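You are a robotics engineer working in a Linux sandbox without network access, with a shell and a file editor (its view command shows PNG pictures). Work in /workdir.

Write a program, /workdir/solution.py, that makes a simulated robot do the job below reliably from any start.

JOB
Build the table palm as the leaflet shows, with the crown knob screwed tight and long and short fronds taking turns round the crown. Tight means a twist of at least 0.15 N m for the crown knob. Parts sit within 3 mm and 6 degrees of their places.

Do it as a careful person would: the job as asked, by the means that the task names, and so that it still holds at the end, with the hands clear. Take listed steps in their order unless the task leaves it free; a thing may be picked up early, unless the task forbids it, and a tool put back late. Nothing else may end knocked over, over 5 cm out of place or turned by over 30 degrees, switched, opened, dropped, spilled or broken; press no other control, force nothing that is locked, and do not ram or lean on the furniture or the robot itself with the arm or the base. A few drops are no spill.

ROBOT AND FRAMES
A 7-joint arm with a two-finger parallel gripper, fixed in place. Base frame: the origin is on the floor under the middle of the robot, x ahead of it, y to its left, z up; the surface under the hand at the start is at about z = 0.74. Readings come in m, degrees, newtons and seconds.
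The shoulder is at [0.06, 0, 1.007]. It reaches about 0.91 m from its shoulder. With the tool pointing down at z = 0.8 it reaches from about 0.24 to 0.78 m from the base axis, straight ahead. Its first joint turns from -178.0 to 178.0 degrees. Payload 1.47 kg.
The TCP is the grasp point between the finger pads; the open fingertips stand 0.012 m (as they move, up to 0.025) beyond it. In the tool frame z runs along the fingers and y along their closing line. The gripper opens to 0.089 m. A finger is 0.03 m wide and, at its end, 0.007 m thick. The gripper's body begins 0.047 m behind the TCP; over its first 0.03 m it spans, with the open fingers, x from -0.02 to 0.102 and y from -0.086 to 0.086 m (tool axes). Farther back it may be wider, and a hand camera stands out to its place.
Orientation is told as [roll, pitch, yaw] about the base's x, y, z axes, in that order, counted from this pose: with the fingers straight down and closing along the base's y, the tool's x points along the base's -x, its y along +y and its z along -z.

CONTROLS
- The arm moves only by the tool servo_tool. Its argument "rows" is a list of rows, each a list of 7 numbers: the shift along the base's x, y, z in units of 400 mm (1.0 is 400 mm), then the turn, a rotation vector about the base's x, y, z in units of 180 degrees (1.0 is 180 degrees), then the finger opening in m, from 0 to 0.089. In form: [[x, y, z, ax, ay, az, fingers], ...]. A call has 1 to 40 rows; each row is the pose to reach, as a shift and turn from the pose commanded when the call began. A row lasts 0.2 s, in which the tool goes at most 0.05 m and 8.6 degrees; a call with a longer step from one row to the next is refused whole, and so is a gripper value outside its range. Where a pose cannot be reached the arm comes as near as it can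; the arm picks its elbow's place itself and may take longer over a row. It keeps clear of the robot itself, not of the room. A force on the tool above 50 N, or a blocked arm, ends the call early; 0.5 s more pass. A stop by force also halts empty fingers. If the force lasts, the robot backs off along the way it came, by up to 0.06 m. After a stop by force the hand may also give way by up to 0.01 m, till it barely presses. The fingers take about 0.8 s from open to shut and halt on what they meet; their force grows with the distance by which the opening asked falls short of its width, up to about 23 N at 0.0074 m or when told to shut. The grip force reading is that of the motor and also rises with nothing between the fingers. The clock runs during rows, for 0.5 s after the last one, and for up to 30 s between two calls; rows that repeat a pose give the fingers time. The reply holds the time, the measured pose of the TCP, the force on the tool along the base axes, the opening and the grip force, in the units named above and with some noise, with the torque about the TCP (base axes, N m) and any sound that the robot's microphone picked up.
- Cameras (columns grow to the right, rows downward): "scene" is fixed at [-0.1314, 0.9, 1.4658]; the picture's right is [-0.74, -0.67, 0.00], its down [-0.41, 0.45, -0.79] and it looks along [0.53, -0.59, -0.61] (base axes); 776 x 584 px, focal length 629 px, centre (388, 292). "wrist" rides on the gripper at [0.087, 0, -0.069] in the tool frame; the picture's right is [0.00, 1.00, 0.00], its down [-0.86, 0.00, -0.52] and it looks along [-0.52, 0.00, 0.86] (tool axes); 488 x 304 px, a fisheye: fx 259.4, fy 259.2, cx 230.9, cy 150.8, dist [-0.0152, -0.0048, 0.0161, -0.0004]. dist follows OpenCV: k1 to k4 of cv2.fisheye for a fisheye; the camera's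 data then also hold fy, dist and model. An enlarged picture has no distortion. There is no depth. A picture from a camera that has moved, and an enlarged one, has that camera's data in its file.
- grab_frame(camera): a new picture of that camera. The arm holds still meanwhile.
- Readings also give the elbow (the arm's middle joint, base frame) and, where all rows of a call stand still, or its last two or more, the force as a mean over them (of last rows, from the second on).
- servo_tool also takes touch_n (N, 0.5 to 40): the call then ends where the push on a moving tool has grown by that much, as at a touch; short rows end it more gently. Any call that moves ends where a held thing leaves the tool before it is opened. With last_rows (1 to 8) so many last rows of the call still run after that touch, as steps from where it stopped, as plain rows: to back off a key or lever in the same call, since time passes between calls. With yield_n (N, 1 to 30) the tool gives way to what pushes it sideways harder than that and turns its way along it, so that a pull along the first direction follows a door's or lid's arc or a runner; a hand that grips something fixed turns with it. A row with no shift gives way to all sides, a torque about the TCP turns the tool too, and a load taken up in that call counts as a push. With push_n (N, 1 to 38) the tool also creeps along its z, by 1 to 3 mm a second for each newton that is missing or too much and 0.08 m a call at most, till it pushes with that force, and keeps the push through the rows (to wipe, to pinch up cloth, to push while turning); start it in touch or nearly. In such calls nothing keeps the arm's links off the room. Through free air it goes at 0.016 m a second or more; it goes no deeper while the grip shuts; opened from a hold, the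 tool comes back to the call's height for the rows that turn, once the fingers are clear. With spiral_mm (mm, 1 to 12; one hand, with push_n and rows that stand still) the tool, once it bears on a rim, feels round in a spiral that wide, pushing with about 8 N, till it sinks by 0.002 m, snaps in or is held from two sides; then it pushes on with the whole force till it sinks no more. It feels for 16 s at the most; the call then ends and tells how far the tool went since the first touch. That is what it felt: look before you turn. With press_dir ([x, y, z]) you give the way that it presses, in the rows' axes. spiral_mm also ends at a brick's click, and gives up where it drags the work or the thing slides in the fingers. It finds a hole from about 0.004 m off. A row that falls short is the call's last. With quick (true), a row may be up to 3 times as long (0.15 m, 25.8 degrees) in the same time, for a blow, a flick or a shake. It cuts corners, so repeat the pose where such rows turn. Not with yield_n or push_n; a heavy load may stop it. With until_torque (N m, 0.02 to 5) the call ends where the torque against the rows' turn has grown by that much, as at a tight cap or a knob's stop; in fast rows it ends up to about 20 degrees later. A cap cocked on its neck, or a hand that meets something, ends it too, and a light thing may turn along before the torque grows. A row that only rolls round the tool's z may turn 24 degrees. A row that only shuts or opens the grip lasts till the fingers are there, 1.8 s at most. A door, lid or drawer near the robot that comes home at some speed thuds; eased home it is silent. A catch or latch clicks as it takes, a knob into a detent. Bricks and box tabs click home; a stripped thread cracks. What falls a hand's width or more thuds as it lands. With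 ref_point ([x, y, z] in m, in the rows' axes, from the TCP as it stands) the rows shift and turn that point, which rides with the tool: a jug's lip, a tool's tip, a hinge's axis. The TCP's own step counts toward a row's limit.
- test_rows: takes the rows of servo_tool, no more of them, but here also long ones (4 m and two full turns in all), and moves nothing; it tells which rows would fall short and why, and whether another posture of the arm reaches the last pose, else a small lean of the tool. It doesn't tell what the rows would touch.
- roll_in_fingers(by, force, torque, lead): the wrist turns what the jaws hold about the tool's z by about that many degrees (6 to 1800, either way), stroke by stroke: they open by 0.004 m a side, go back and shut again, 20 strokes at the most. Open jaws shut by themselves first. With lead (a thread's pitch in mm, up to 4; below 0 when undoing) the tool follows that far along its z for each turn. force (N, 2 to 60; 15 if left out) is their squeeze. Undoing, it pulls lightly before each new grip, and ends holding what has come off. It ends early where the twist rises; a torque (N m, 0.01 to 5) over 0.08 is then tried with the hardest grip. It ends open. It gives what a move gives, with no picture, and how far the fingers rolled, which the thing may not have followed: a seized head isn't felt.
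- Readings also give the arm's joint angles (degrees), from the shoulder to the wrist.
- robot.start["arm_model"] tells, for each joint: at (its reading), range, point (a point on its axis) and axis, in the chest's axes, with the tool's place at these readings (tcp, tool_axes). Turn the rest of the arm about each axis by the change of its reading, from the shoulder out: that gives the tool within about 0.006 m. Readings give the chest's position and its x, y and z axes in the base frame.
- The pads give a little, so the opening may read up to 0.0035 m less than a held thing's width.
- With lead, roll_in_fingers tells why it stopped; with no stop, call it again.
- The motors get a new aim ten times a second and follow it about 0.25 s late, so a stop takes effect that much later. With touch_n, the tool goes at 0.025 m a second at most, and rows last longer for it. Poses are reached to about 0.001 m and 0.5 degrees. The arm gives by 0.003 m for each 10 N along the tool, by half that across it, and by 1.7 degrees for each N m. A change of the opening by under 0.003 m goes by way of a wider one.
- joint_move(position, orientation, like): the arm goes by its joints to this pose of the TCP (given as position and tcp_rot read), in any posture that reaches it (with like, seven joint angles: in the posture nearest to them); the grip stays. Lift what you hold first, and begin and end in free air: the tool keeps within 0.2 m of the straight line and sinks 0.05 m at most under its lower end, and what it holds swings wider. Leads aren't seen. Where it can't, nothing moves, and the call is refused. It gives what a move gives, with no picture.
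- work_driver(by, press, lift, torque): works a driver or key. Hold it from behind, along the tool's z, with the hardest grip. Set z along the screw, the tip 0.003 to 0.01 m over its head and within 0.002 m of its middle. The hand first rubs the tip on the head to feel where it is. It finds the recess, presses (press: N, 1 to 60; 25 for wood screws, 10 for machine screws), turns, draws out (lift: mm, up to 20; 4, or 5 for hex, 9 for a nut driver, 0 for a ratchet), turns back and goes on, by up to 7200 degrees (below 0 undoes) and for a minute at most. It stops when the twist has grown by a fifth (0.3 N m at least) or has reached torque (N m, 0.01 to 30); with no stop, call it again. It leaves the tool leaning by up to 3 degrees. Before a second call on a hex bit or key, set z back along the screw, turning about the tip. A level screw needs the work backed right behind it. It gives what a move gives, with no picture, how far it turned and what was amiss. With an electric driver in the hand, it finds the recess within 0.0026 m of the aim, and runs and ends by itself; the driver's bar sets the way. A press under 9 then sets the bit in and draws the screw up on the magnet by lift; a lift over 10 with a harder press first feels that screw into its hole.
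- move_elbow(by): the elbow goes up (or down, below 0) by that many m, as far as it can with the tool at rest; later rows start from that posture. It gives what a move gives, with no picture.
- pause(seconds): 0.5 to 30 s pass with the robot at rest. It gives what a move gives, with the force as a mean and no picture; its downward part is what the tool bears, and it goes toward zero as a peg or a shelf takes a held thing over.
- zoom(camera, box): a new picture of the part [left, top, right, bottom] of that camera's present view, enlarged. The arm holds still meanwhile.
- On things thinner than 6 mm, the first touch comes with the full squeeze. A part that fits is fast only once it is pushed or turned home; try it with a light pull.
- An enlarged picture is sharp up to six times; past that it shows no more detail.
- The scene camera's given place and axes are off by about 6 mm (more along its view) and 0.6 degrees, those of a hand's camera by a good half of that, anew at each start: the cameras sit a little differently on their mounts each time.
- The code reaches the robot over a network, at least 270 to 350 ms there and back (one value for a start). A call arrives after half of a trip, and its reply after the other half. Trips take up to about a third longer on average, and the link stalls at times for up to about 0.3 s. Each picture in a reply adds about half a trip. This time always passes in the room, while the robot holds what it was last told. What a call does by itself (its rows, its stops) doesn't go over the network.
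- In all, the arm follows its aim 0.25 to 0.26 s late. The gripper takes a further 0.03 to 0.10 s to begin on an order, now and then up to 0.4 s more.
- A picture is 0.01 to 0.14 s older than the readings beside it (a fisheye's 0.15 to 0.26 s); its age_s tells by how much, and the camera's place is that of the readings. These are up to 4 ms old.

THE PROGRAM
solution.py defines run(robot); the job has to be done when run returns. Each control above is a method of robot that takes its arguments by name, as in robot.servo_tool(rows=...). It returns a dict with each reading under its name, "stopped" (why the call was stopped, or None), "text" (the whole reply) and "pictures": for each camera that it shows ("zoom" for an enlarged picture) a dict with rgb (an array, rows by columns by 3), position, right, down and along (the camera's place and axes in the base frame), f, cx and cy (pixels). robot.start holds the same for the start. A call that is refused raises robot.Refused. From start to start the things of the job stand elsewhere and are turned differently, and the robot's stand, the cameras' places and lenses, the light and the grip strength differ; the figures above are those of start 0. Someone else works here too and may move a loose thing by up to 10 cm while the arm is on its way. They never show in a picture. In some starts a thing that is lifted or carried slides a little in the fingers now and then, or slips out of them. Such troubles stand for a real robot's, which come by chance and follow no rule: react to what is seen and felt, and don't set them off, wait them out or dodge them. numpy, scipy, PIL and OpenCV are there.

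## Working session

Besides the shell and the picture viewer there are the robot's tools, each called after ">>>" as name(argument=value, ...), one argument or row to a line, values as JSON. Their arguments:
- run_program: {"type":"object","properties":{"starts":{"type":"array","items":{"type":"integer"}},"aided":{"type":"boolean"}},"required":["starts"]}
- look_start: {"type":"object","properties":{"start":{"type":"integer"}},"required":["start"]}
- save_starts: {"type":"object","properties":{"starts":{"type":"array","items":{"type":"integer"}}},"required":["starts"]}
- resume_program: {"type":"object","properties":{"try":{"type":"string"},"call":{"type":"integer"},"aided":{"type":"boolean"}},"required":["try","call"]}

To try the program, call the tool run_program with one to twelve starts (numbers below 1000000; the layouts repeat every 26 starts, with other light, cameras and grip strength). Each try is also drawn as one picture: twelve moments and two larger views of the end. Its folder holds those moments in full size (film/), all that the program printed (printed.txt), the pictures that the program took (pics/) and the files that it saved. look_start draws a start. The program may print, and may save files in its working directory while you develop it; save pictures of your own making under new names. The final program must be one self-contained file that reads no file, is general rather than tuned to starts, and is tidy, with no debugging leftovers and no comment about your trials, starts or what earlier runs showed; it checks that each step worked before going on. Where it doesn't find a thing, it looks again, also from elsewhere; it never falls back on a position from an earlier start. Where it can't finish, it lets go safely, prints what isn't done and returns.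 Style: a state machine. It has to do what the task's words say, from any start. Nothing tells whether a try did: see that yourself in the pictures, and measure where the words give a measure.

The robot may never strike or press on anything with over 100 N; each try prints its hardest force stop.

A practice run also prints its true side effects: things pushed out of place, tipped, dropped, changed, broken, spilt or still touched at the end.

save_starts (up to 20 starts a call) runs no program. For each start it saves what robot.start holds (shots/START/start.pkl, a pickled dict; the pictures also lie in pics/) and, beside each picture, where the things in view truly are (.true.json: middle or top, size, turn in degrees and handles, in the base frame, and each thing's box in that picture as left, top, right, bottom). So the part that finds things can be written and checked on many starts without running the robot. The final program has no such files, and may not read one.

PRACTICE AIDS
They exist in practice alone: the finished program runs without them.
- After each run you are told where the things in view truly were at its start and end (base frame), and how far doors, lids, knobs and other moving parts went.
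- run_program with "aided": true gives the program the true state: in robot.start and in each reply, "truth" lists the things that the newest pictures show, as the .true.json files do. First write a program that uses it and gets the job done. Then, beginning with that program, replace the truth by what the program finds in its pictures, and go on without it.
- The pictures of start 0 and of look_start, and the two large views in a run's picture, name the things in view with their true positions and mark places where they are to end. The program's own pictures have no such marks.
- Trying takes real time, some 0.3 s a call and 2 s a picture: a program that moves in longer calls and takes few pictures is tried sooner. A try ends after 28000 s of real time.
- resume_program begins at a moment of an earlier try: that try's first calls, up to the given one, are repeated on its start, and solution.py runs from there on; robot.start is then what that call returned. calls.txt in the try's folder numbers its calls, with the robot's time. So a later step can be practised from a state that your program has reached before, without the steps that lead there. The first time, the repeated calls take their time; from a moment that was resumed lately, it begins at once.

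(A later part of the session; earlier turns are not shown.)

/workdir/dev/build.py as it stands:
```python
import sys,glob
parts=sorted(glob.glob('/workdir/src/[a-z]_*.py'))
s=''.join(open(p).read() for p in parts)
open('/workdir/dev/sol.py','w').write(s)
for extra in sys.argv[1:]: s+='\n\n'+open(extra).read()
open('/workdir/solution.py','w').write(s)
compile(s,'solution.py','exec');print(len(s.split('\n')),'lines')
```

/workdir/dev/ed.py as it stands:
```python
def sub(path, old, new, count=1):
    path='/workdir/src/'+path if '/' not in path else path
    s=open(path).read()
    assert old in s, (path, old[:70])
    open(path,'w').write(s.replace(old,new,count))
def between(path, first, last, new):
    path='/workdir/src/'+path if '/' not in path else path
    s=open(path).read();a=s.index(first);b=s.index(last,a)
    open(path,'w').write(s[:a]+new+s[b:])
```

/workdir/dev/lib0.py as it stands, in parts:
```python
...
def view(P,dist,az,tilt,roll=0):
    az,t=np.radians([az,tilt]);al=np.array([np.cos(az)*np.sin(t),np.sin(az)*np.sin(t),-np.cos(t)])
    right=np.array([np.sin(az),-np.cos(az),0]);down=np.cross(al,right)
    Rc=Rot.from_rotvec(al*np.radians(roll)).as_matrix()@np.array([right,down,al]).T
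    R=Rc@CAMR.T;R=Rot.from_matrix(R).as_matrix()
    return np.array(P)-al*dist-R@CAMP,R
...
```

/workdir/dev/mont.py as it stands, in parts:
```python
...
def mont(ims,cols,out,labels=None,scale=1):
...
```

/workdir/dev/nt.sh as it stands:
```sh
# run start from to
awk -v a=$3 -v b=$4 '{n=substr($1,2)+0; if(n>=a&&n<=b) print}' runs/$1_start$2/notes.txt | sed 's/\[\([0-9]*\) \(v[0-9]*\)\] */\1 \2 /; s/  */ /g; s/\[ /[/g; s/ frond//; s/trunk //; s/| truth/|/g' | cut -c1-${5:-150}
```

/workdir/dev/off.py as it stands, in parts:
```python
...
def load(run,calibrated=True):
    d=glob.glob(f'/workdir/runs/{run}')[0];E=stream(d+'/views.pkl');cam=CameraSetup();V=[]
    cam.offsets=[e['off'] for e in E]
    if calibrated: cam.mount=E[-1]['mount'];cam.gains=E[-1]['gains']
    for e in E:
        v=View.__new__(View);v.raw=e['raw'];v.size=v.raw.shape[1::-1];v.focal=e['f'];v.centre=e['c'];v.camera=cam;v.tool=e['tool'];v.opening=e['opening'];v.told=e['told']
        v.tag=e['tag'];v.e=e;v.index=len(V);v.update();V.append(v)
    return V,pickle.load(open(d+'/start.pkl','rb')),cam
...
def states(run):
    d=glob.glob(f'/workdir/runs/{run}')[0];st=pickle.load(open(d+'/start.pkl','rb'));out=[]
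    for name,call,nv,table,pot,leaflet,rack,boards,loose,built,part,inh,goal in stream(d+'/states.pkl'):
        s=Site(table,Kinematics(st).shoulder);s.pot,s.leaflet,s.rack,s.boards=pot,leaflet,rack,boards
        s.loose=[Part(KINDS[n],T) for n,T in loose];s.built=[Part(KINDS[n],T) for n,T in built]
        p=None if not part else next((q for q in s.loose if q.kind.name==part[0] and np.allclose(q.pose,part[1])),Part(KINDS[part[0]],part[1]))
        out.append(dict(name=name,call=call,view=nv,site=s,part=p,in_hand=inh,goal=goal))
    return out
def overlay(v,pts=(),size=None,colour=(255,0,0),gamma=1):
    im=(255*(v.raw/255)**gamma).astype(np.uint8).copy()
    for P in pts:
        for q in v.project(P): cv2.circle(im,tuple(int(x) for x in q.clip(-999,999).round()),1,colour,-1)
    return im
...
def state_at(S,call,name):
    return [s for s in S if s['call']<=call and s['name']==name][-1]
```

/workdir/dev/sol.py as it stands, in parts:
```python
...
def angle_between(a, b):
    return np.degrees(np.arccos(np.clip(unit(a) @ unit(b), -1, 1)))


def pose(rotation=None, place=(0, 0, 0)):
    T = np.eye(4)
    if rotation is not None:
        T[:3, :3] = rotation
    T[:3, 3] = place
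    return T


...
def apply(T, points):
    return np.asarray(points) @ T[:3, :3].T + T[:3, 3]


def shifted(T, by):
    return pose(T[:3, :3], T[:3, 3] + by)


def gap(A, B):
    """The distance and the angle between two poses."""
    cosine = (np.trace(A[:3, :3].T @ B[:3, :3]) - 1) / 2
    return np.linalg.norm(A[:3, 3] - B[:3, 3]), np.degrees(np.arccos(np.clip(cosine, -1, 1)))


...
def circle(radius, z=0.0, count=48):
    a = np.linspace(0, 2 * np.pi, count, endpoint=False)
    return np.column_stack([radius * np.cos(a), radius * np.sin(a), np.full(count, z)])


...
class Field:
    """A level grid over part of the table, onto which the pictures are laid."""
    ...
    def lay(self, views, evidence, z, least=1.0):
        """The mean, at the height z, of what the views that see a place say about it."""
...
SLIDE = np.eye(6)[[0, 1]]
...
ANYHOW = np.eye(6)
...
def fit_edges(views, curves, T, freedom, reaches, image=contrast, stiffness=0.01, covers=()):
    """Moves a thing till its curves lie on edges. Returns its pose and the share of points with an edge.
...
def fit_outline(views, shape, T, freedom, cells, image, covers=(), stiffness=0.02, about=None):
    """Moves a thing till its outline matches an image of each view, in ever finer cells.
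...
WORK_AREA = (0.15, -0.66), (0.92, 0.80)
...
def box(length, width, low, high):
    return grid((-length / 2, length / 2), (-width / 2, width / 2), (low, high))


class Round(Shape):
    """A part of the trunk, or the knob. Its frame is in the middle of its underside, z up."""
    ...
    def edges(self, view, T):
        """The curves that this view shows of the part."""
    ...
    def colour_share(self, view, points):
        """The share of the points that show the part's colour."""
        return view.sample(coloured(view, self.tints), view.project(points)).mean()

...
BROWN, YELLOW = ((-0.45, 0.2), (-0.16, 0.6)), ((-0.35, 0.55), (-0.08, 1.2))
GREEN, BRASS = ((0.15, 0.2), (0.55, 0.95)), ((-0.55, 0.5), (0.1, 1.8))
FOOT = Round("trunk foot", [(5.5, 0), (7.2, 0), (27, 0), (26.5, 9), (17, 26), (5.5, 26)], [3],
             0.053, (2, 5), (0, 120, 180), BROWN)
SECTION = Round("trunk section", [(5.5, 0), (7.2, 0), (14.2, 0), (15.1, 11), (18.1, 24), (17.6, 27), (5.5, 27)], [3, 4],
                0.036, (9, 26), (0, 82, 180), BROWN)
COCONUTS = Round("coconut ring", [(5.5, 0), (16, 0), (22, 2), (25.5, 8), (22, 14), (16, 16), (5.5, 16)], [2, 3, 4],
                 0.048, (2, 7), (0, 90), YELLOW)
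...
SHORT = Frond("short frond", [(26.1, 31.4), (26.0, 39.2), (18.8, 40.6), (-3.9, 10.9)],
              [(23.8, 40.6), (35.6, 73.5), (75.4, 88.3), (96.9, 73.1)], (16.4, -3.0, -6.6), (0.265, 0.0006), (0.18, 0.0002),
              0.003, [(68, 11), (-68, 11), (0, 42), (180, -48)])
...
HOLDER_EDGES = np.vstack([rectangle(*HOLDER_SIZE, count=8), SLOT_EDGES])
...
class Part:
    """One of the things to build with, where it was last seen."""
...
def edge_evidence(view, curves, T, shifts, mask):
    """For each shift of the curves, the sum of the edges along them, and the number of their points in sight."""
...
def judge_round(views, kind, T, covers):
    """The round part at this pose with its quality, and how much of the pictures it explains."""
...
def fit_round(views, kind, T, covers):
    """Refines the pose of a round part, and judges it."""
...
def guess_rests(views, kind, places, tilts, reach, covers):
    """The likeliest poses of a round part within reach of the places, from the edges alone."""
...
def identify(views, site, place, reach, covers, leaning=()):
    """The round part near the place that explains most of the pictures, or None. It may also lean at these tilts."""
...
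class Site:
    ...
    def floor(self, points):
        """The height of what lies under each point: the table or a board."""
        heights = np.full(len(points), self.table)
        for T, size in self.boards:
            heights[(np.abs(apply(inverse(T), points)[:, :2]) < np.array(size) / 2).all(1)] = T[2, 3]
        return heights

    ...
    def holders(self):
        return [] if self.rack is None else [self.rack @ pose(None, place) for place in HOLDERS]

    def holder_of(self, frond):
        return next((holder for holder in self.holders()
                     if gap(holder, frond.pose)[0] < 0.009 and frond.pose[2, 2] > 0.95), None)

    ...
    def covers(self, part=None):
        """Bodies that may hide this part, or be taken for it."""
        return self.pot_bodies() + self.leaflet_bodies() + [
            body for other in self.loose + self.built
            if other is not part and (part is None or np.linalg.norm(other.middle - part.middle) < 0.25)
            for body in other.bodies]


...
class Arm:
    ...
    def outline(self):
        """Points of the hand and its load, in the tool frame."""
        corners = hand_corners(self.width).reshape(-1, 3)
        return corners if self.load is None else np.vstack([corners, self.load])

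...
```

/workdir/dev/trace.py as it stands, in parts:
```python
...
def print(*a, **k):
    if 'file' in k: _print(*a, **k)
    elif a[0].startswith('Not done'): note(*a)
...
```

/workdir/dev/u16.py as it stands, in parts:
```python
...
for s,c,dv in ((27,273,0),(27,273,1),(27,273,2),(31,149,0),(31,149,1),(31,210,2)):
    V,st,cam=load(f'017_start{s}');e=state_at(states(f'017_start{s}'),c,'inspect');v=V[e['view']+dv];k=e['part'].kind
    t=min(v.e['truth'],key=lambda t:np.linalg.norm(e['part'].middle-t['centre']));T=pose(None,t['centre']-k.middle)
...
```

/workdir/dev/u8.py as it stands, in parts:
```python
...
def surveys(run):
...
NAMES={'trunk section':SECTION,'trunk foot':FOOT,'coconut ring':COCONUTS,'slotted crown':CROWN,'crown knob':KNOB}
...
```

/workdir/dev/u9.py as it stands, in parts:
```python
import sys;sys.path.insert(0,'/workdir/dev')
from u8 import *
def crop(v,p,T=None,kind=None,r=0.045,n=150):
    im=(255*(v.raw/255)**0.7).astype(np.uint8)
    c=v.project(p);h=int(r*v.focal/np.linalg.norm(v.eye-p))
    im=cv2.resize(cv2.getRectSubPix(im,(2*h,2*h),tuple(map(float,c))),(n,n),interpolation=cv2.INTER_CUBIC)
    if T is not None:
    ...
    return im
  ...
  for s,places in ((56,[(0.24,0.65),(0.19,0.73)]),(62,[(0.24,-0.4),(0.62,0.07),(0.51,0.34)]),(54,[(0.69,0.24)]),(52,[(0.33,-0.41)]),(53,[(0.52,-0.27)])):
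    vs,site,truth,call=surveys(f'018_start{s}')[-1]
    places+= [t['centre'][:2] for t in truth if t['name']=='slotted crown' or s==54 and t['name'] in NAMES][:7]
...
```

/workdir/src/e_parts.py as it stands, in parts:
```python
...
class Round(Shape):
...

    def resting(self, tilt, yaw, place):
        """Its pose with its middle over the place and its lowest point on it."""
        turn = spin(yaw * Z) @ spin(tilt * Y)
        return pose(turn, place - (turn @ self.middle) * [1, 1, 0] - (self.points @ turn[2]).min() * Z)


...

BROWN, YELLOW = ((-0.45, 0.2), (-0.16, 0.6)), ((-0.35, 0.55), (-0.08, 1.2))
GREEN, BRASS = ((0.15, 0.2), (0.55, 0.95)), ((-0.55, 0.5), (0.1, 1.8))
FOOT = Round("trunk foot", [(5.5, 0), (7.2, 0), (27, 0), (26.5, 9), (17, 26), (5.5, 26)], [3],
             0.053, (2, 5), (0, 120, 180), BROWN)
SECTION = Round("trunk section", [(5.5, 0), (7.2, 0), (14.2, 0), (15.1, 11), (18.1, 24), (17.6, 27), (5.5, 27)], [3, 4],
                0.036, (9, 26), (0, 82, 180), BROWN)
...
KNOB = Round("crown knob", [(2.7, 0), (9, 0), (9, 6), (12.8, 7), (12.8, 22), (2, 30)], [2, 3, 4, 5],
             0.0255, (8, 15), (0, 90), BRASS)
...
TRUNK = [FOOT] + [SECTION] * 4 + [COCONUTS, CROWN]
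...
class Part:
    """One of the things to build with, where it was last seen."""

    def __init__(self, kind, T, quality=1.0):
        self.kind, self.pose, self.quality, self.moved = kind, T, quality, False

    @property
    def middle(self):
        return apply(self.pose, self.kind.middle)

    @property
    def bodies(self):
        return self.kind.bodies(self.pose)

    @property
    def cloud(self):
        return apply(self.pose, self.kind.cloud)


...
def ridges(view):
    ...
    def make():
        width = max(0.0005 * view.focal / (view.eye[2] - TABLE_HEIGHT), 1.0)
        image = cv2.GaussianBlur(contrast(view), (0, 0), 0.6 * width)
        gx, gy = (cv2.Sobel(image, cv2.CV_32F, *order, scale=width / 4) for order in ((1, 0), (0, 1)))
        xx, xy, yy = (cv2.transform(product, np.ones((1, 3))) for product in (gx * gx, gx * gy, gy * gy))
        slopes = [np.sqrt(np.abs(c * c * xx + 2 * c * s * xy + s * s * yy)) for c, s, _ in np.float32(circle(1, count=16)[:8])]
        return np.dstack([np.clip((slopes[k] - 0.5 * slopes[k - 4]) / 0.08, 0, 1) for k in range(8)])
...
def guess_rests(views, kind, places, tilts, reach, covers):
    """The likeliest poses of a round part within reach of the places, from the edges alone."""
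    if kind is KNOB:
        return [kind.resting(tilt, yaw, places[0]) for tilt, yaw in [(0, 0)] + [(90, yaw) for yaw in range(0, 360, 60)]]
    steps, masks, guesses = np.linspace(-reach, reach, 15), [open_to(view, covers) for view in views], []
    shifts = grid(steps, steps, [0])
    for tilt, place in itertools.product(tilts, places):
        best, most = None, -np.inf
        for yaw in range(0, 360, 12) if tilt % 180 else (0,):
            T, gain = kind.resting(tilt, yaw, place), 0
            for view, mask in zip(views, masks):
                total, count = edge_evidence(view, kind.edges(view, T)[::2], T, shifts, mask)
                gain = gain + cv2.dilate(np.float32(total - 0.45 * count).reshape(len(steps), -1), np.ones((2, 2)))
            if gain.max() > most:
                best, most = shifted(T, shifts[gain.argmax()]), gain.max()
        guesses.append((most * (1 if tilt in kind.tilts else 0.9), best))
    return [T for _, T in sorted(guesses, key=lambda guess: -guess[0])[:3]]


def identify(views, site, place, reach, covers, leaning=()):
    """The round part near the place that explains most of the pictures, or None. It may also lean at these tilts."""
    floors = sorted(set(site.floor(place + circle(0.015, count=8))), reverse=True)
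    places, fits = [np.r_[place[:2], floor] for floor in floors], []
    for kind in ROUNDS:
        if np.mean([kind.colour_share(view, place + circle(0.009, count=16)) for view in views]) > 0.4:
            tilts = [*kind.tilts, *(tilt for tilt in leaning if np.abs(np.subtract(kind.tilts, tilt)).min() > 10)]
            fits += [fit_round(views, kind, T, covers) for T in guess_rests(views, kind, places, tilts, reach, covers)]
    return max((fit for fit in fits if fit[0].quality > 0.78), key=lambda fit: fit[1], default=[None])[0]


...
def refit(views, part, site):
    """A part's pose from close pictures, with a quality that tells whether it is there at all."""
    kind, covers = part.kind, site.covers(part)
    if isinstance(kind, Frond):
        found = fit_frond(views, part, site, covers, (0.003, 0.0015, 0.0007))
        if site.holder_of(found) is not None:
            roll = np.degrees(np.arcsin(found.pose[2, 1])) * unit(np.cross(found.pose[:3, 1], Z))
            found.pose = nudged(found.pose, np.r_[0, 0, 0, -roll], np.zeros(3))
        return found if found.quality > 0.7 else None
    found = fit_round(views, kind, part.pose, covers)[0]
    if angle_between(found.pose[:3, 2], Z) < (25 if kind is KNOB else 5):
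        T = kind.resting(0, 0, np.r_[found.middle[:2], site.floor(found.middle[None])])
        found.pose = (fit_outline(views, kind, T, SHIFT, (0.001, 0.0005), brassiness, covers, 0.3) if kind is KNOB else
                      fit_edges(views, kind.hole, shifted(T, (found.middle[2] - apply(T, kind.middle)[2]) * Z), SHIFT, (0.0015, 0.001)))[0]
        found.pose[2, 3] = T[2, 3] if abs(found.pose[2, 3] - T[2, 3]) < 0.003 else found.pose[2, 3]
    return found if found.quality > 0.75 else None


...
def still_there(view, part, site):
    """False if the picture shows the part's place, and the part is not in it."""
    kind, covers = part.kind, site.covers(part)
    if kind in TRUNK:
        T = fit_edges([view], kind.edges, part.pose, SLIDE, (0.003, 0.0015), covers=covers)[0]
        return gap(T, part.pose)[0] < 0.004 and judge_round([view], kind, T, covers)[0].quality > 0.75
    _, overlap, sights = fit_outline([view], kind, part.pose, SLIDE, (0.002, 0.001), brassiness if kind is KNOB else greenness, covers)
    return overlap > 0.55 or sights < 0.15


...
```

View /workdir/dev/o.png

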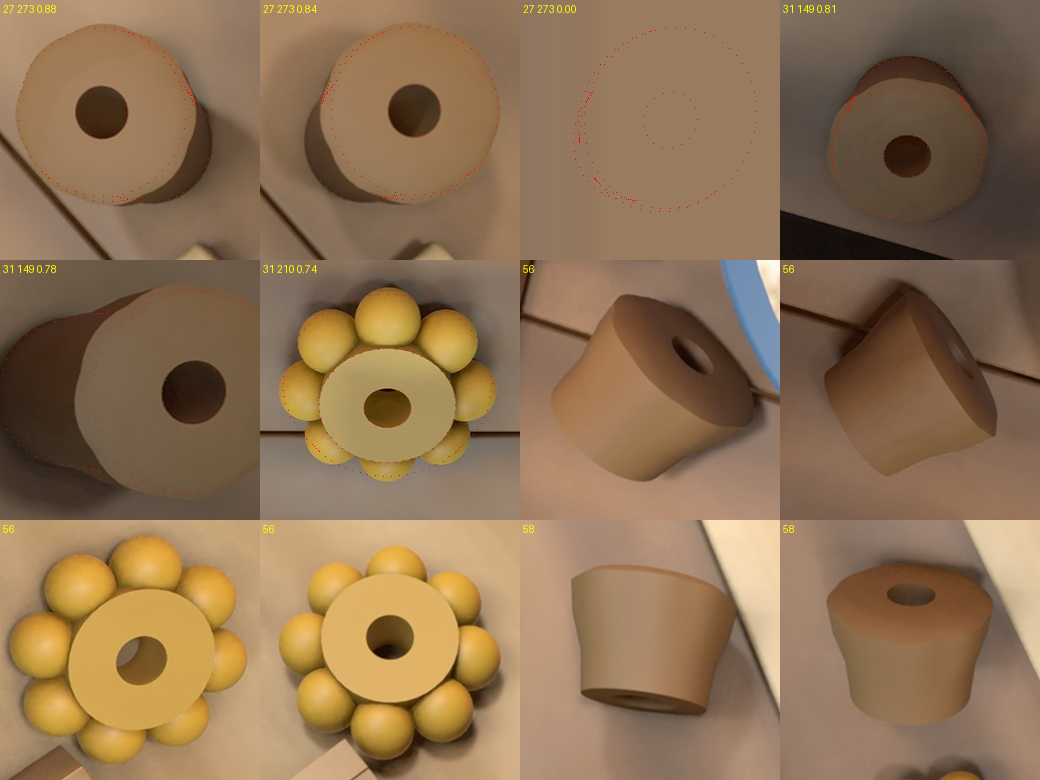

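```bash
cd /workdir; export OMP_NUM_THREADS=1; cat > dev/u17.py <<'E'
import sys;sys.path.insert(0,'/workdir/dev')
from u9 import *
def cases(kind,name):
    out=[]
    for s in (27,31,35):
        V,st,cam=load(f'017_start{s}');S=states(f'017_start{s}')
        for k,e in enumerate(S[:-1]):
            if e['name']=='inspect' and e['part'].kind is kind and S[k+1]['name']=='pick':
                vs=V[e['view']:e['view']+2];t=min(vs[0].e['truth'],key=lambda t:np.linalg.norm(e['part'].middle-t['centre']))
                out.append((vs,fit_edges(vs,kind.hole,pose(None,t['centre']-kind.middle),SLIDE,(0.002,0.001))[0],SLIDE))
    for s in (52,53,55,56,58,61,62):
        V,st,cam=load(f'018_start{s}');site=states(f'018_start{s}')[-1]['site'];last=max(v.index for v in V if v.tag=='survey');close=V[last+1:]
        for vs in zip(close[::2],close[1::2]):
            t=min(vs[0].e['truth'],key=lambda t:np.linalg.norm(vs[0].e['target']-t['centre']))
            if t['name']==name and t['tilt']>60:
                p=np.array(t['centre']);p[2]=site.floor(p[None])[0];T=guess_rests(vs,kind,[p],[t['tilt']],0.004,[])[0];out.append((list(vs),T,ANYHOW))
    return out
def total(kind,C):
    q=[]
    for vs,T,fr in C:
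        T=fit_edges(vs,kind.edges,T,fr,(0.002,0.001),stiffness=0.1)[0];q.append(np.mean([a[0]/c for v in vs for a,c in [edge_evidence(v,kind.edges(v,T),T,np.zeros((1,3)),v.free)]]))
    return np.mean(q),np.min(q)
if sys.argv[1]=='s':
    C=cases(SECTION,'trunk section');x=np.array([7.2,14.3,14.8,10,18,24.5,11.]);mk=lambda x:Round('s',[(5.5,0),(x[0],0),(x[1],0),(x[2],x[3]),(x[4],x[5]),(x[6],27),(5.5,27)],[3,5],0.036,(9,26),(0,),BROWN);st=[.4,.3,.3,2,.3,.5,3];print(total(SECTION,C))
else:
    C=cases(FOOT,'trunk foot');x=np.array([7.2,27,26.5,9,17,26.]);mk=lambda x:Round('s',[(5.5,0),(x[0],0),(x[1],0),(x[2],x[3]),(x[4],x[5]),(5.5,26.01)],[3],0.036,(9,26),(0,),BROWN);st=[.4,.3,.3,1.5,.3,0]
best=total(mk(x),C);print(len(C),best)
for it in range(3):
    for i,s in enumerate(st):
        for sg in (1,-1) if s else ():
            y=x.copy();y[i]+=sg*s;r=total(mk(y),C)
            if r[0]>best[0]: x,best=y,r;break
    print(x,best,flush=True)
E
(python dev/u17.py s > /tmp/a.txt & python dev/u17.py f > /tmp/b.txt; wait); cat /tmp/a.txt /tmp/b.txt
```

```text
(np.float64(0.8533771099795867), np.float64(0.7581158560000953))
28 (np.float64(0.8585805371371743), np.float64(0.7472894433535675))
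[ 7.6 14.  15.1  8.  18.3 25.  14. ] (np.float64(0.9096261813748622), np.float64(0.8177104534390544))
[ 7.6 14.3 15.4  6.  18.6 25.5 14. ] (np.float64(0.9687509335204891), np.float64(0.9258682472365243))
[ 7.6 14.3 15.1  6.  18.9 25.  14. ] (np.float64(0.9747481570867141), np.float64(0.9230071478447837))
6 (np.float64(0.974838180108098), np.float64(0.9252625364165066))
[ 7.2 27.  26.8  9.  17.3 26. ] (np.float64(0.9791137601657437), np.float64(0.9371284671927889))
[ 7.6 27.  26.8  9.  17.3 26. ] (np.float64(0.9803495112923389), np.float64(0.9369913540272863))
[ 7.6 27.  26.8  9.  17.3 26. ] (np.float64(0.9803495112923389), np.float64(0.9369913540272863))
```

```bash
cd /workdir; export OMP_NUM_THREADS=1; python - <<'E'
import sys;sys.path.insert(0,'dev')
from ed import *
f='src/e_parts.py'
sub(f,'[(5.5, 0), (7.2, 0), (27, 0), (26.5, 9), (17, 26), (5.5, 26)]','[(5.5, 0), (7.5, 0), (27, 0), (26.8, 9), (17.3, 26), (5.5, 26)]')
sub(f,'[(5.5, 0), (7.2, 0), (14.2, 0), (15.1, 11), (18.1, 24), (17.6, 27), (5.5, 27)], [3, 4]','[(5.5, 0), (7.5, 0), (14.3, 0), (15.1, 6), (18.7, 25), (14, 27), (5.5, 27)], [3, 5]')
sub(f,'width = max(0.0005 * view.focal','width = max(0.0006 * view.focal')
sub(f,'''    def resting(self''','''    def leans(self, tilt):
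        """Whether it takes a prop to lie at this tilt."""
        return np.abs(np.subtract(self.tilts, tilt)).min() > 8

    def resting(self''')
sub(f,'(1 if tilt in kind.tilts else 0.9)','(1 - 0.1 * kind.leans(tilt))')
sub(f,'''            tilts = [*kind.tilts, *(tilt for tilt in leaning if np.abs(np.subtract(kind.tilts, tilt)).min() > 10)]
''','''            tilts = [*kind.tilts, *filter(kind.leans, leaning)]
''')
sub(f,'''    return max((fit for fit in fits if fit[0].quality > 0.78), key=lambda fit: fit[1], default=[None])[0]
''','''    return max((fit for fit in fits if fit[0].quality > 0.78), default=[None],
               key=lambda fit: fit[1] * (1 - 0.12 * fit[0].kind.leans(fit[0].tilt)))[0]
''')
sub(f,'''    @property
    def bodies(self):''','''    @property
    def tilt(self):
        return angle_between(self.pose[:3, 2], Z)

    @property
    def bodies(self):''')
sub(f,"if angle_between(found.pose[:3, 2], Z) < (25","if found.tilt < (25")
sub(f,'''    _, overlap, sights = fit_outline([view], kind, part.pose, SLIDE, (0.002, 0.001), brassiness if kind is KNOB else greenness, covers)
    return overlap > 0.55 or sights < 0.15''','''    T, overlap, sights = fit_outline([view], kind, part.pose, SLIDE, (0.002, 0.001), brassiness if kind is KNOB else greenness, covers)
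    return (overlap > 0.55 and gap(T, part.pose)[0] < 0.004) or sights < 0.15''')
sub(f,'[0].quality > 0.75\n    T, overlap','[0].quality > 0.72\n    T, overlap')
E
python dev/build.py; (python dev/u15.py 018_start5{2,3,4,5} 017_start{27,29,37} > /tmp/a.txt &  python dev/u15.py 018_start{56,58,61,62} 017_start{31,32,35} > /tmp/b.txt; wait); cat /tmp/a.txt /tmp/b.txt | grep -v "knob True\|knob 0"
```

```text
2366 lines
018_start52 nk foot 180 q1.00 nk foot 180 [ 1.1  0.4 -1.6] 3s
..........018_start54 trunk section NONE
018_start54 section 179 q0.97 section 180 [0.1 1.3 0.3] 3s
......... still 273 trunk section False [False, False, False]
....... still 255 coconut ring False [False, False, False]
..... still 179 trunk section False [False, False, False]
017_start37 536 wn knob 96 q0.90 3s
017_start37 586 wn knob 81 q0.90 3s
017_start37 638 wn knob 92 q0.90 3s
017_start37 765 wn knob 98 q0.91 3s
..018_start56 section 81 q0.79 section 81 [-0.7  0.1  0.2] 4s
..018_start58 section 81 q0.88 section 81 [0.9 1.2 0.1] 4s
..018_start61 trunk section NONE
....... still 319 coconut ring False [False, False, False]
```

```bash
cd /workdir; export OMP_NUM_THREADS=1; cat > dev/u16.py <<'E'
import sys;sys.path.insert(0,'/workdir/dev')
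from u9 import *
ims=[];lab=[]
for s,c in ((29,255),(32,319)):
    V,st,cam=load(f'017_start{s}');S=states(f'017_start{s}');e=state_at(S,c,'inspect');n=S[[id(x) for x in S].index(id(e))+1];v=V[e['view']+2];k=COCONUTS;cov=n['site'].covers(n['part'])
    T=fit_edges([v],k.edges,n['part'].pose,SLIDE,(0.003,0.0015),covers=cov)[0]
    ims.append(crop(v,n['part'].middle,T,k,0.04,260));lab.append(f'{s} {c} {judge_round([v],k,T,cov)[0].quality:.2f}')
for s in (61,54):
  V,st,cam=load(f'018_start{s}');site=states(f'018_start{s}')[-1]['site'];last=max(v.index for v in V if v.tag=='survey');close=V[last+1:];site.loose=[p for p in site.loose if isinstance(p.kind,Frond)]
  for vs in zip(close[::2],close[1::2]):
    p=vs[0].e['target']
    if identify(vs,site,p,0.012,site.covers(),range(15,180,15)) is None:
        t=min(vs[0].e['truth'],key=lambda t:np.linalg.norm(p-t['centre']));k=NAMES[t['name']];q=p.copy();q[2]=site.floor(p[None])[0]
        F=[fit_round(vs,k,T,site.covers()) for T in guess_rests(vs,k,[q],range(0,181,15),0.012,site.covers())];print(t,[(round(f.tilt),round(f.quality,2)) for f,g in F],[k.colour_share(v,p+circle(0.009)) for v in vs])
        for v in vs: ims.append(crop(v,p,F[0][0].pose,k,0.04,260));lab.append(f'{s}')
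mont(ims,3,'dev/o.png',lab)
E
python dev/u16.py
```

```text
{'name': 'trunk section', 'centre': [0.565, 0.251, 0.756], 'size': [0.037, 0.035, 0.027], 'yaw': 111.0, 'tilt': 81, 'foot_top_z': [0.729, 0.783]} [(81, np.float64(0.75)), (81, np.float64(0.74)), (122, np.float64(0.63))] [np.float32(1.0), np.float32(0.5416667)]
{'name': 'trunk section', 'centre': [0.686, 0.238, 0.759], 'size': [0.037, 0.035, 0.027], 'yaw': -20.0, 'tilt': 81, 'foot_top_z': [0.734, 0.783]} [(90, np.float32(0.02)), (15, np.float32(0.67)), (75, np.float32(0.67))] [np.float32(0.5156657), np.float32(0.0)]
```

View /workdir/dev/o.png

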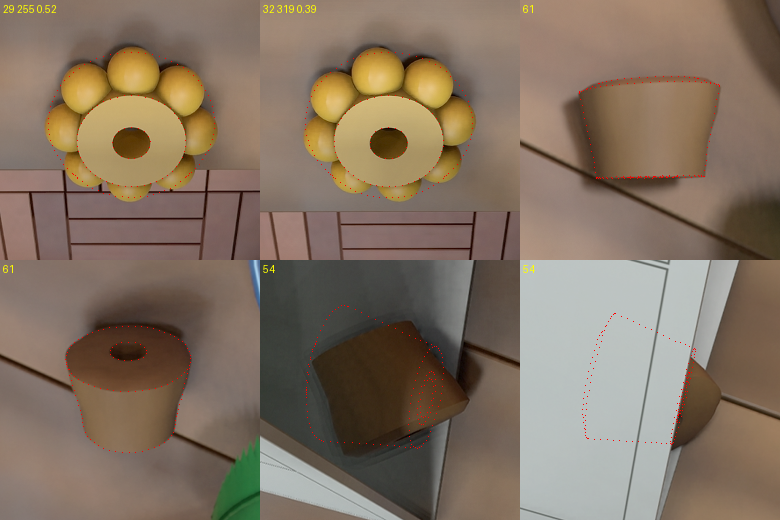

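```bash
cd /workdir; export OMP_NUM_THREADS=1; python - <<'E'
import sys;sys.path.insert(0,'dev')
from ed import *
f='src/e_parts.py'
sub(f,'((-0.45, 0.2), (-0.16, 0.6)), ((-0.35, 0.55), (-0.08, 1.2))','((-0.6, 0.2), (-0.16, 0.65)), ((-0.45, 0.45), (-0.02, 1.5))')
E
python dev/build.py; python dev/u16.py; cat >> dev/u16.py <<'E'
print(lab)
E
cat > dev/u18.py <<'E'
import sys;sys.path.insert(0,'/workdir/dev')
from u9 import *
for s in (26,27,28,29,30,31,32,34,35,37):
    V,st,cam=load(f'017_start{s}');S=states(f'017_start{s}');out=[]
    for n in S:
        if n['name']=='pick' and n['part'].kind in TRUNK and n['view']<len(V) and V[n['view']].tag=='pick':
            v=V[n['view']];k=n['part'].kind;cov=n['site'].covers(n['part'])
            T=fit_edges([v],k.edges,n['part'].pose,SLIDE,(0.003,0.0015),covers=cov)[0]
            out.append(f"{k.name[-4:]} {judge_round([v],k,T,cov)[0].quality:.2f}/{judge_round([v],k,shifted(T,0.07*X),cov)[0].quality:.2f}")
    print(s,*out)
E
python dev/u18.py
```

```text
2366 lines
{'name': 'trunk section', 'centre': [0.686, 0.238, 0.759], 'size': [0.037, 0.035, 0.027], 'yaw': -20.0, 'tilt': 81, 'foot_top_z': [0.734, 0.783]} [(90, np.float32(0.02)), (15, np.float32(0.67)), (75, np.float32(0.67))] [np.float32(0.8248088), np.float32(0.0)]
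26 foot 1.00/0.00 tion 1.00/0.00 tion 1.00/0.00 tion 0.99/0.00 tion 1.00/0.00 ring 0.92/0.00 rown 1.00/0.00
27 foot 0.99/0.10 tion 1.00/0.00 tion 1.00/0.00 tion 1.00/0.00 tion 0.24/0.00 tion 1.00/0.00
28 foot 1.00/0.05 tion 1.00/0.00 tion 0.99/0.00 tion 1.00/0.00 tion 1.00/0.00 ring 0.00/0.00 ring 0.92/0.00 rown 1.00/0.00
29 foot 1.00/0.00 tion 1.00/0.00 tion 1.00/0.00 tion 0.96/0.00 tion 1.00/0.00 ring 0.93/0.00 rown 1.00/0.00
30 foot 0.99/0.06 tion 0.99/0.00 tion 0.98/0.15 tion 0.98/0.00 tion 0.99/0.00 ring 0.94/0.00 rown 1.00/0.00
31 foot 0.99/0.00 tion 1.00/0.00 tion 1.00/0.00 tion 0.99/0.00 tion 0.99/0.00 ring 0.94/0.00 rown 1.00/0.00
32 foot 0.99/0.20 tion 1.00/0.00 tion 1.00/0.20 tion 1.00/0.00 tion 0.99/0.00 tion 1.00/0.00 ring 0.94/0.00 rown 1.00/0.00
34 foot 0.99/0.00 tion 1.00/0.00 tion 1.00/0.00 tion 0.97/0.00 tion 1.00/0.00 ring 0.94/0.00 rown 1.00/0.00
35 foot 1.00/0.00 tion 1.00/0.00 tion 0.99/0.00 tion 1.00/0.00 tion 0.95/0.00 tion 1.00/0.00 ring 0.94/0.00 rown 1.00/0.00
37 foot 0.99/0.10 tion 1.00/0.00 tion 1.00/0.00 tion 0.99/0.00 tion 0.00/0.00 tion 1.00/0.00 ring 0.94/0.00 rown 1.00/0.00
```

```bash
cd /workdir; for s in 26 28 29 32 34 35; do grep -h "   map" runs/017_start$s/notes.txt | sed -E "s/\('(trun|coco|crow)[a-z]*', [0-9.]+\),? ?//g; s/[(')]//g; s/, 0/ /g" | cut -c1-150 | awk -v s=$s '{print s, $0}' | tail -3; done; bash dev/nt.sh 017 29 480 800 170 | grep -v "press\|crownfit\|inhand\|knobfit\|  pot" | head -70
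```

```text
26 [781 v141]    map [longfr .92, shorfr .83, shorfr .92, shorfr .93, shorfr .94, shorfr .94] cpu 13
26 [985 v182]    map [shorfr .93, shorfr .94, shorfr .94] cpu 11
26 [1533 v249]    map [shorfr .78, shorfr .94] cpu 12
28 [761 v157]    map [longfr .92, shorfr .8, shorfr .82, shorfr .91, shorfr .93, shorfr .94, shorfr .94, ] cpu 13
28 [1042 v207]    map [shorfr .9] cpu 13
28 [1113 v226]    map [shorfr .92] cpu 10
29 [1068 v249]    map [shorfr .92] cpu 16
29 [1127 v267]    map [shorfr .92, ] cpu 12
29 [1192 v285]    map [shorfr .92, ] cpu 16
32 [1125 v222]    map [longfr .94, shorfr .92, shorfr .94, shorfr .94, shorfr .94] cpu 17
32 [1188 v240]    map [longfr .93, shorfr .92, shorfr .93, shorfr .94, shorfr .94] cpu 14
32 [1255 v258]    map [longfr .93, shorfr .8, shorfr .91, shorfr .94, shorfr .94, shorfr .94] cpu 16
34 [1031 v233]    map [longfr .77, shorfr .82, shorfr .92, shorfr .94] cpu 11
34 [1086 v251]    map [shorfr .66, shorfr .67, shorfr .78, shorfr .83, shorfr .85, shorfr .92, shorfr .93] cpu 17
34 [1141 v269]    map [longfr .68, longfr .85, shorfr .83, shorfr .91, shorfr .94] cpu 17
35 [267 v64]    map [longfr .92, longfr .93, longfr .93, longfr .93, shorfr .92, shorfr .92, shorfr .93, shorfr .94, ] cpu 20
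35 [722 v130]    map [longfr .93, longfr .94, shorfr .91, shorfr .94, shorfr .94, shorfr .94] cpu 17
35 [817 v149]    map [longfr .84, longfr .93, shorfr .92, shorfr .92, shorfr .93, shorfr .94] cpu 16
481 v108 planted q0.96 [0.1 0.2 0.6] [-0.4 -0.1 -0.2] | d[-0.2 -1.2 2.4] yaw54 tilt3
481 v108 >> choose long t 976.8
481 v108 >> inspect long t 976.8
487 v110 refit q0.95 moved 0.4 [516.5 -178.6 767.5] yaw4 tilt4.2 | d[0.8 0.7 0.7] yaw5 tilt3
487 v110 >> pick long t 986.3
487 v110 plan plant cost 6.3 tilt 6/10 tip [16. 0. 9.] x [1. 0. 0.2] goal [619.7 213.8 950. ] yaw144 tilt0.0
490 v111 refit q0.95 moved 0.6 [516.6 -179.1 767.9] yaw4 tilt4.3 | d[0.9 0.4 0.9] yaw5 tilt3
495 v111 width 0.0081
495 v111 >> lift long t 1000.2
498 v111 >> plant long t 1005.0
536 v113 ease 0.008 0.008 4.9 [0. -0.19 0.28]
540 v113 >> check_frond long t 1063.5
546 v115 planted q0.92 [-0.4 0.6 1.2] [-0.6 0.1 -0.2] | d[-1.2 -3.3 2.4] yaw142 tilt3
546 v115 >> choose long t 1072.1
546 v115 >> inspect long t 1072.1
554 v117 refit None
554 v117 !! inspect Lost the long is not where it was
554 v117 >> recover long t 1083.6
554 v117 >> survey long t 1083.6
596 v128 pot [-1.5 3.4 0. ]
596 v128 >> map_table long t 1135.3
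596 v128 map [('longfr', 0.94), ('shorfr', 0.92), ('shorfr', 0.94), ('shorfr', 0.94), ('shorfr', 0.95), ('trunse', 0.78), ('trunse', 0.78)] cpu 19
596 v128 >> measure_crown long t 1135.3
605 v131 crown [636.7 203.3 928. ] yaw-38 tilt0.0 | d[0.7 0.3 0. ] yaw7 tilt0
605 v131 >> choose long t 1168.3
605 v131 >> inspect long t 1168.3
611 v133 refit q0.95 moved 0.9 [426.1 206.6 800. ] yaw24 tilt5.8 | d[1.4 0.9 0.1] yaw25 tilt5
611 v133 >> pick long t 1177.9
611 v133 plan plant cost 6.5 tilt 8/10 tip [16. 0. 9.] x [1. 0. 0.2] goal [624.2 187.2 950. ] yaw-128 tilt0.0
614 v134 refit q0.95 moved 0.1 [426.1 206.6 800. ] yaw24 tilt5.8 | d[1.5 0.8 0.1] yaw25 tilt5
618 v134 width 0.0082
618 v134 >> lift long t 1192.0
621 v134 >> plant long t 1196.2
648 v136 >> check_frond long t 1239.4
654 v138 planted q0.95 [-0.1 -0.3 0.5] [-0.1 0.1 -0.2] | d[0.9 1.3 2.4] yaw-128 tilt3
654 v138 >> choose long t 1250.7
654 v138 >> inspect short t 1250.7
660 v140 refit q0.96 moved 1.4 [524.1 322.6 793.9] yaw25 tilt5.6 | d[0.6 1.2 0.4] yaw25 tilt6
660 v140 >> pick short t 1260.5
660 v140 plan plant cost 27.3 tilt 37/40 tip [20. 0. 16.] x [0.8 0. 0.6] goal [657. 205.8 950. ] yaw7 tilt0.0
663 v141 refit q0.96 moved 0.3 [524.1 322.4 794.1] yaw25 tilt6.0 | d[0.7 0.9 0.4] yaw25 tilt6
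668 v141 width 0.0078
668 v141 >> lift short t 1282.2
671 v141 >> plant short t 1286.2
687 v143 >> check_frond short t 1310.1
693 v145 planted q0.97 [-0.4 0.1 0.1] [-0.2 0.3 0. ] | d[-1.5 -0.1 2.1] yaw7 tilt3
693 v145 >> choose short t 1318.4
693 v145 >> inspect short t 1318.4
699 v147 refit q0.96 moved 2.5 [469.6 439. 778.6] yaw24 tilt7.1 | d[1.1 0.6 1. ] yaw25 tilt7
699 v147 >> pick short t 1329.8
699 v147 plan plant cost 22.9 tilt 18/20 tip [12. 0. 16.] x [0.9 0. 0.3] goal [634.3 223.4 950. ] yaw97 tilt0.0
702 v148 refit q0.96 moved 0.4 [469.9 439. 778.4] yaw24 tilt7.2 | d[1.6 0.7 0.5] yaw25 tilt7
707 v148 width 0.0081
707 v148 >> lift short t 1344.2
710 v148 >> plant short t 1348.4
711 v148 !! plant Lost the part has slipped out of the fingers
711 v148 >> recover short t 1353.3
711 v148 >> survey short t 1353.3
753 v159 pot [2.9 -2. 0. ]
753 v159 >> map_table short t 1408.5
753 v159 map [('longfr', 0.73), ('shorfr', 0.93), ('trunse', 0.81)] cpu 13
753 v159 >> measure_crown short t 1408.5
766 v162 crown [631.1 194. 928. ] yaw-27 tilt0.0 | d[0.1 -0. 0. ] yaw18 tilt0
766 v162 >> choose short t 1438.5
766 v162 >> inspect short t 1438.5
772 v164 refit q0.95 moved 0.9 [395.5 74.1 749. ] yaw131 tilt67.1 | d[-0.2 1.1 -1. ] yaw130 tilt67
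772 v164 >> inspect_holder short t 1450.9
778 v166 holder None
778 v166 !! inspect_holder Lost the holder is not where it was
778 v166 >> recover short t 1463.2
```

```bash
cd /workdir; export OMP_NUM_THREADS=1; bash dev/nt.sh 017 29 779 1130 150 | grep -v "press\|crownfit\|inhand\|knobfit\|  pot\|>> \(survey\|recover\|choose\|map_t\|measure\|lift\)\|width" | head -60; cat > dev/u16.py <<'E'
import sys;sys.path.insert(0,'/workdir/dev')
from u9 import *
ims=[];lab=[]
V,st,cam=load('017_start29');S=states('017_start29')
for e in [e for e in S if e['name']=='inspect_holder'][:3]:
    h=e['site'].holder_of(Part(SHORT,e['goal']))
    for v in V[e['view']:e['view']+2]:
        im=overlay(v,[apply(h,HOLDER_EDGES[:,:3])],gamma=0.7);ims.append(cv2.resize(im,(260,260),interpolation=cv2.INTER_AREA));lab.append(str(e['call']))
V,st,cam=load('017_start29');e=state_at(S,354,'check_knob');v=V[e['view']];ims.append(cv2.resize(outline(v,KNOB,e['site'].built[-1].pose),(260,260)));lab.append('29 knob')
V,st,cam=load('017_start32');S=states('017_start32');e=state_at(S,421,'check_knob');v=V[e['view']];ims.append(cv2.resize(outline(v,KNOB,e['site'].built[-1].pose),(260,260)));lab.append('32 knob')
mont(ims,4,'dev/o.png',lab)
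E
python dev/u16.py; grep -h knobfit runs/017_start{29,32}/notes.txt | head -0; bash dev/nt.sh 017 29 345 360 150;  bash dev/nt.sh 017 32 412 425 150
```

```text
818 v177 pot [0.8 -2. 0. ]
818 v177 map [('shorfr', 0.92)] cpu 15
827 v180 crown [631.1 193.9 928. ] yaw-27 tilt0.0 | d[0.1 -0.1 0. ] yaw18 tilt0
827 v180 >> inspect short t 1540.1
833 v182 refit q0.95 moved 1.1 [395.2 74.3 748.7] yaw131 tilt67.1 | d[-0.5 1.3 -0.7] yaw130 tilt67
833 v182 >> inspect_holder short t 1552.2
839 v184 holder None
839 v184 !! inspect_holder Lost the holder is not where it was
883 v195 pot [-1. -0.2 0. ]
883 v195 map [('shorfr', 0.92)] cpu 16
892 v198 crown [631. 194.1 928. ] yaw-27 tilt0.0 | d[0. 0.1 0. ] yaw18 tilt0
892 v198 >> inspect short t 1650.1
898 v200 refit q0.94 moved 0.7 [395.3 74.2 749.2] yaw131 tilt67.2 | d[-0.4 1.3 -0.2] yaw130 tilt67
898 v200 >> inspect_holder short t 1662.8
906 v202 holder None
906 v202 !! inspect_holder Lost the holder is not where it was
942 v213 pot [0.8 -2. 0. ]
942 v213 map [('shorfr', 0.93), ('trunse', 0.81)] cpu 13
953 v216 crown [630.9 193.9 928. ] yaw-27 tilt0.0 | d[-0.1 -0.1 0. ] yaw18 tilt0
953 v216 >> inspect short t 1757.2
959 v218 refit q0.95 moved 1.0 [395.6 74.1 749.1] yaw131 tilt67.1 | d[-0.1 1.2 -0.7] yaw130 tilt67
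959 v218 >> inspect_holder short t 1769.2
965 v220 holder None
965 v220 !! inspect_holder Lost the holder is not where it was
1001 v231 pot [0.9 0.2 0. ]
1001 v231 map [('shorfr', 0.92)] cpu 16
1012 v234 crown [631. 193.9 928. ] yaw-27 tilt0.0 | d[-0. -0.1 0. ] yaw18 tilt0
1012 v234 >> inspect short t 1855.9
1022 v236 refit q0.94 moved 1.3 [395.3 74.2 748.6] yaw131 tilt67.0 | d[-0.3 1.3 -0.8] yaw130 tilt67
1022 v236 >> inspect_holder short t 1872.3
1030 v238 holder None
1030 v238 !! inspect_holder Lost the holder is not where it was
1068 v249 pot [-1.2 -0.3 0. ]
1068 v249 map [('shorfr', 0.92)] cpu 16
1077 v252 crown [630.9 193.9 928. ] yaw-27 tilt0.0 | d[-0.1 -0.1 0. ] yaw18 tilt0
1077 v252 >> inspect short t 1966.5
1083 v254 refit q0.94 moved 1.2 [395.3 74.4 748.8] yaw131 tilt67.0 | d[-0.3 1.5 -0.5] yaw130 tilt67
1083 v254 >> inspect_holder short t 1978.6
1089 v256 holder None
1089 v256 !! inspect_holder Lost the holder is not where it was
1127 v267 pot [3. -2. 0.]
1127 v267 map [('shorfr', 0.92), ('trunse', 0.82)] cpu 12
346 v79 press 3 part at [636.8 201.6 955.9] off [0.7 -0. 7.9] F [0.8 -0.3 1.2]
346 v79 >> tighten crown knob t 598.6
351 v79 >> check_knob crown knob t 757.1
354 v80 knobfit [0. 0.2 2.7] 0.88 1.0 
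354 v80 !! check_knob Lost the crown knob is not seen in its place
354 v80 >> recover crown knob t 761.5
354 v80 >> survey crown knob t 761.5
413 v93 press 3 part at [483.9 251.6 955. ] off [0.4 -0.1 6.8] F [-0.2 0.6 0.9]
413 v93 >> tighten crown knob t 691.3
418 v93 >> check_knob crown knob t 852.2
421 v94 knobfit [-0.4 -0. 3.1] 0.91 1.0 
421 v94 !! check_knob Lost the crown knob is not seen in its place
421 v94 >> recover crown knob t 855.9
421 v94 >> survey crown knob t 855.9
```

View /workdir/dev/o.png

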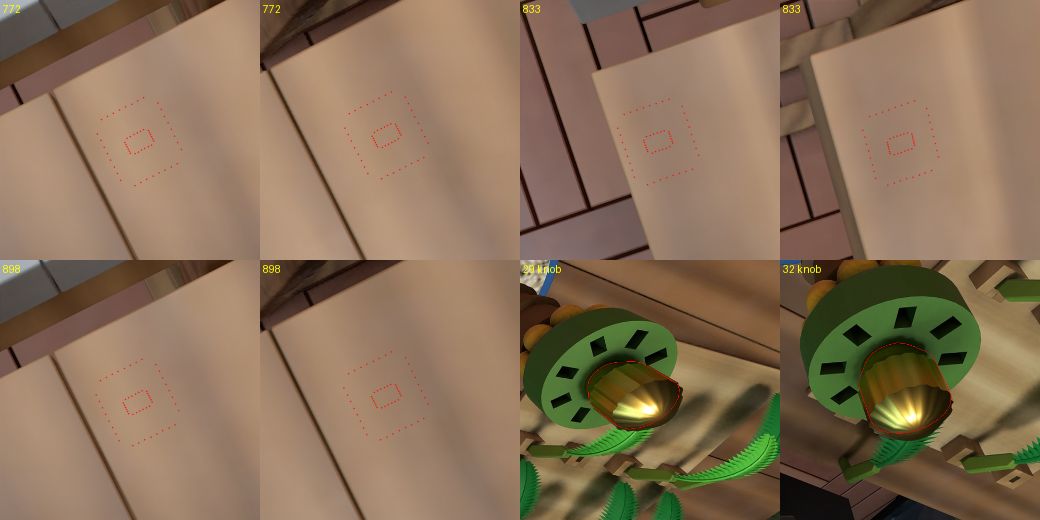

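```bash
cd /workdir; export OMP_NUM_THREADS=1; cat > dev/u19.py <<'E'
import sys;sys.path.insert(0,'/workdir/dev')
from u9 import *
def plan_view(vs,z,step=0.002):
    f=Field(*WORK_AREA,step);im=np.dstack([f.lay(vs,lambda v:np.float32(v.raw[...,c]),z,1e-3) for c in range(3)])
    return f,np.uint8(255*(im/255)**0.7)
def draw(vs,site):
    f,im=plan_view(vs,site.table+0.008)
    for T,size in site.boards: cv2.polylines(im,[np.int32((apply(T,box(*size,0,0))[[0,2,6,4],:2]-f.low)/f.step)],True,(255,0,0),1)
    for h in site.holders(): cv2.circle(im,tuple(np.int32((h[:2,3]-f.low)/f.step).tolist()),3,(0,0,255),1)
    return np.ascontiguousarray(im.transpose(1,0,2)[::-1,::-1])
if __name__=='__main__':
  A=surveys('017_start29');print([a[3] for a in A])
  mont([cv2.resize(draw(a[0],a[1]),None,fx=0.72,fy=0.72,interpolation=cv2.INTER_AREA) for a in A[:4]],2,'dev/o.png',[str(a[3]) for a in A[:4]])
E
python dev/u19.py
```

```text
[58, 255, 394, 596, 753, 818, 883, 942, 1001, 1068, 1127, 1192]
```

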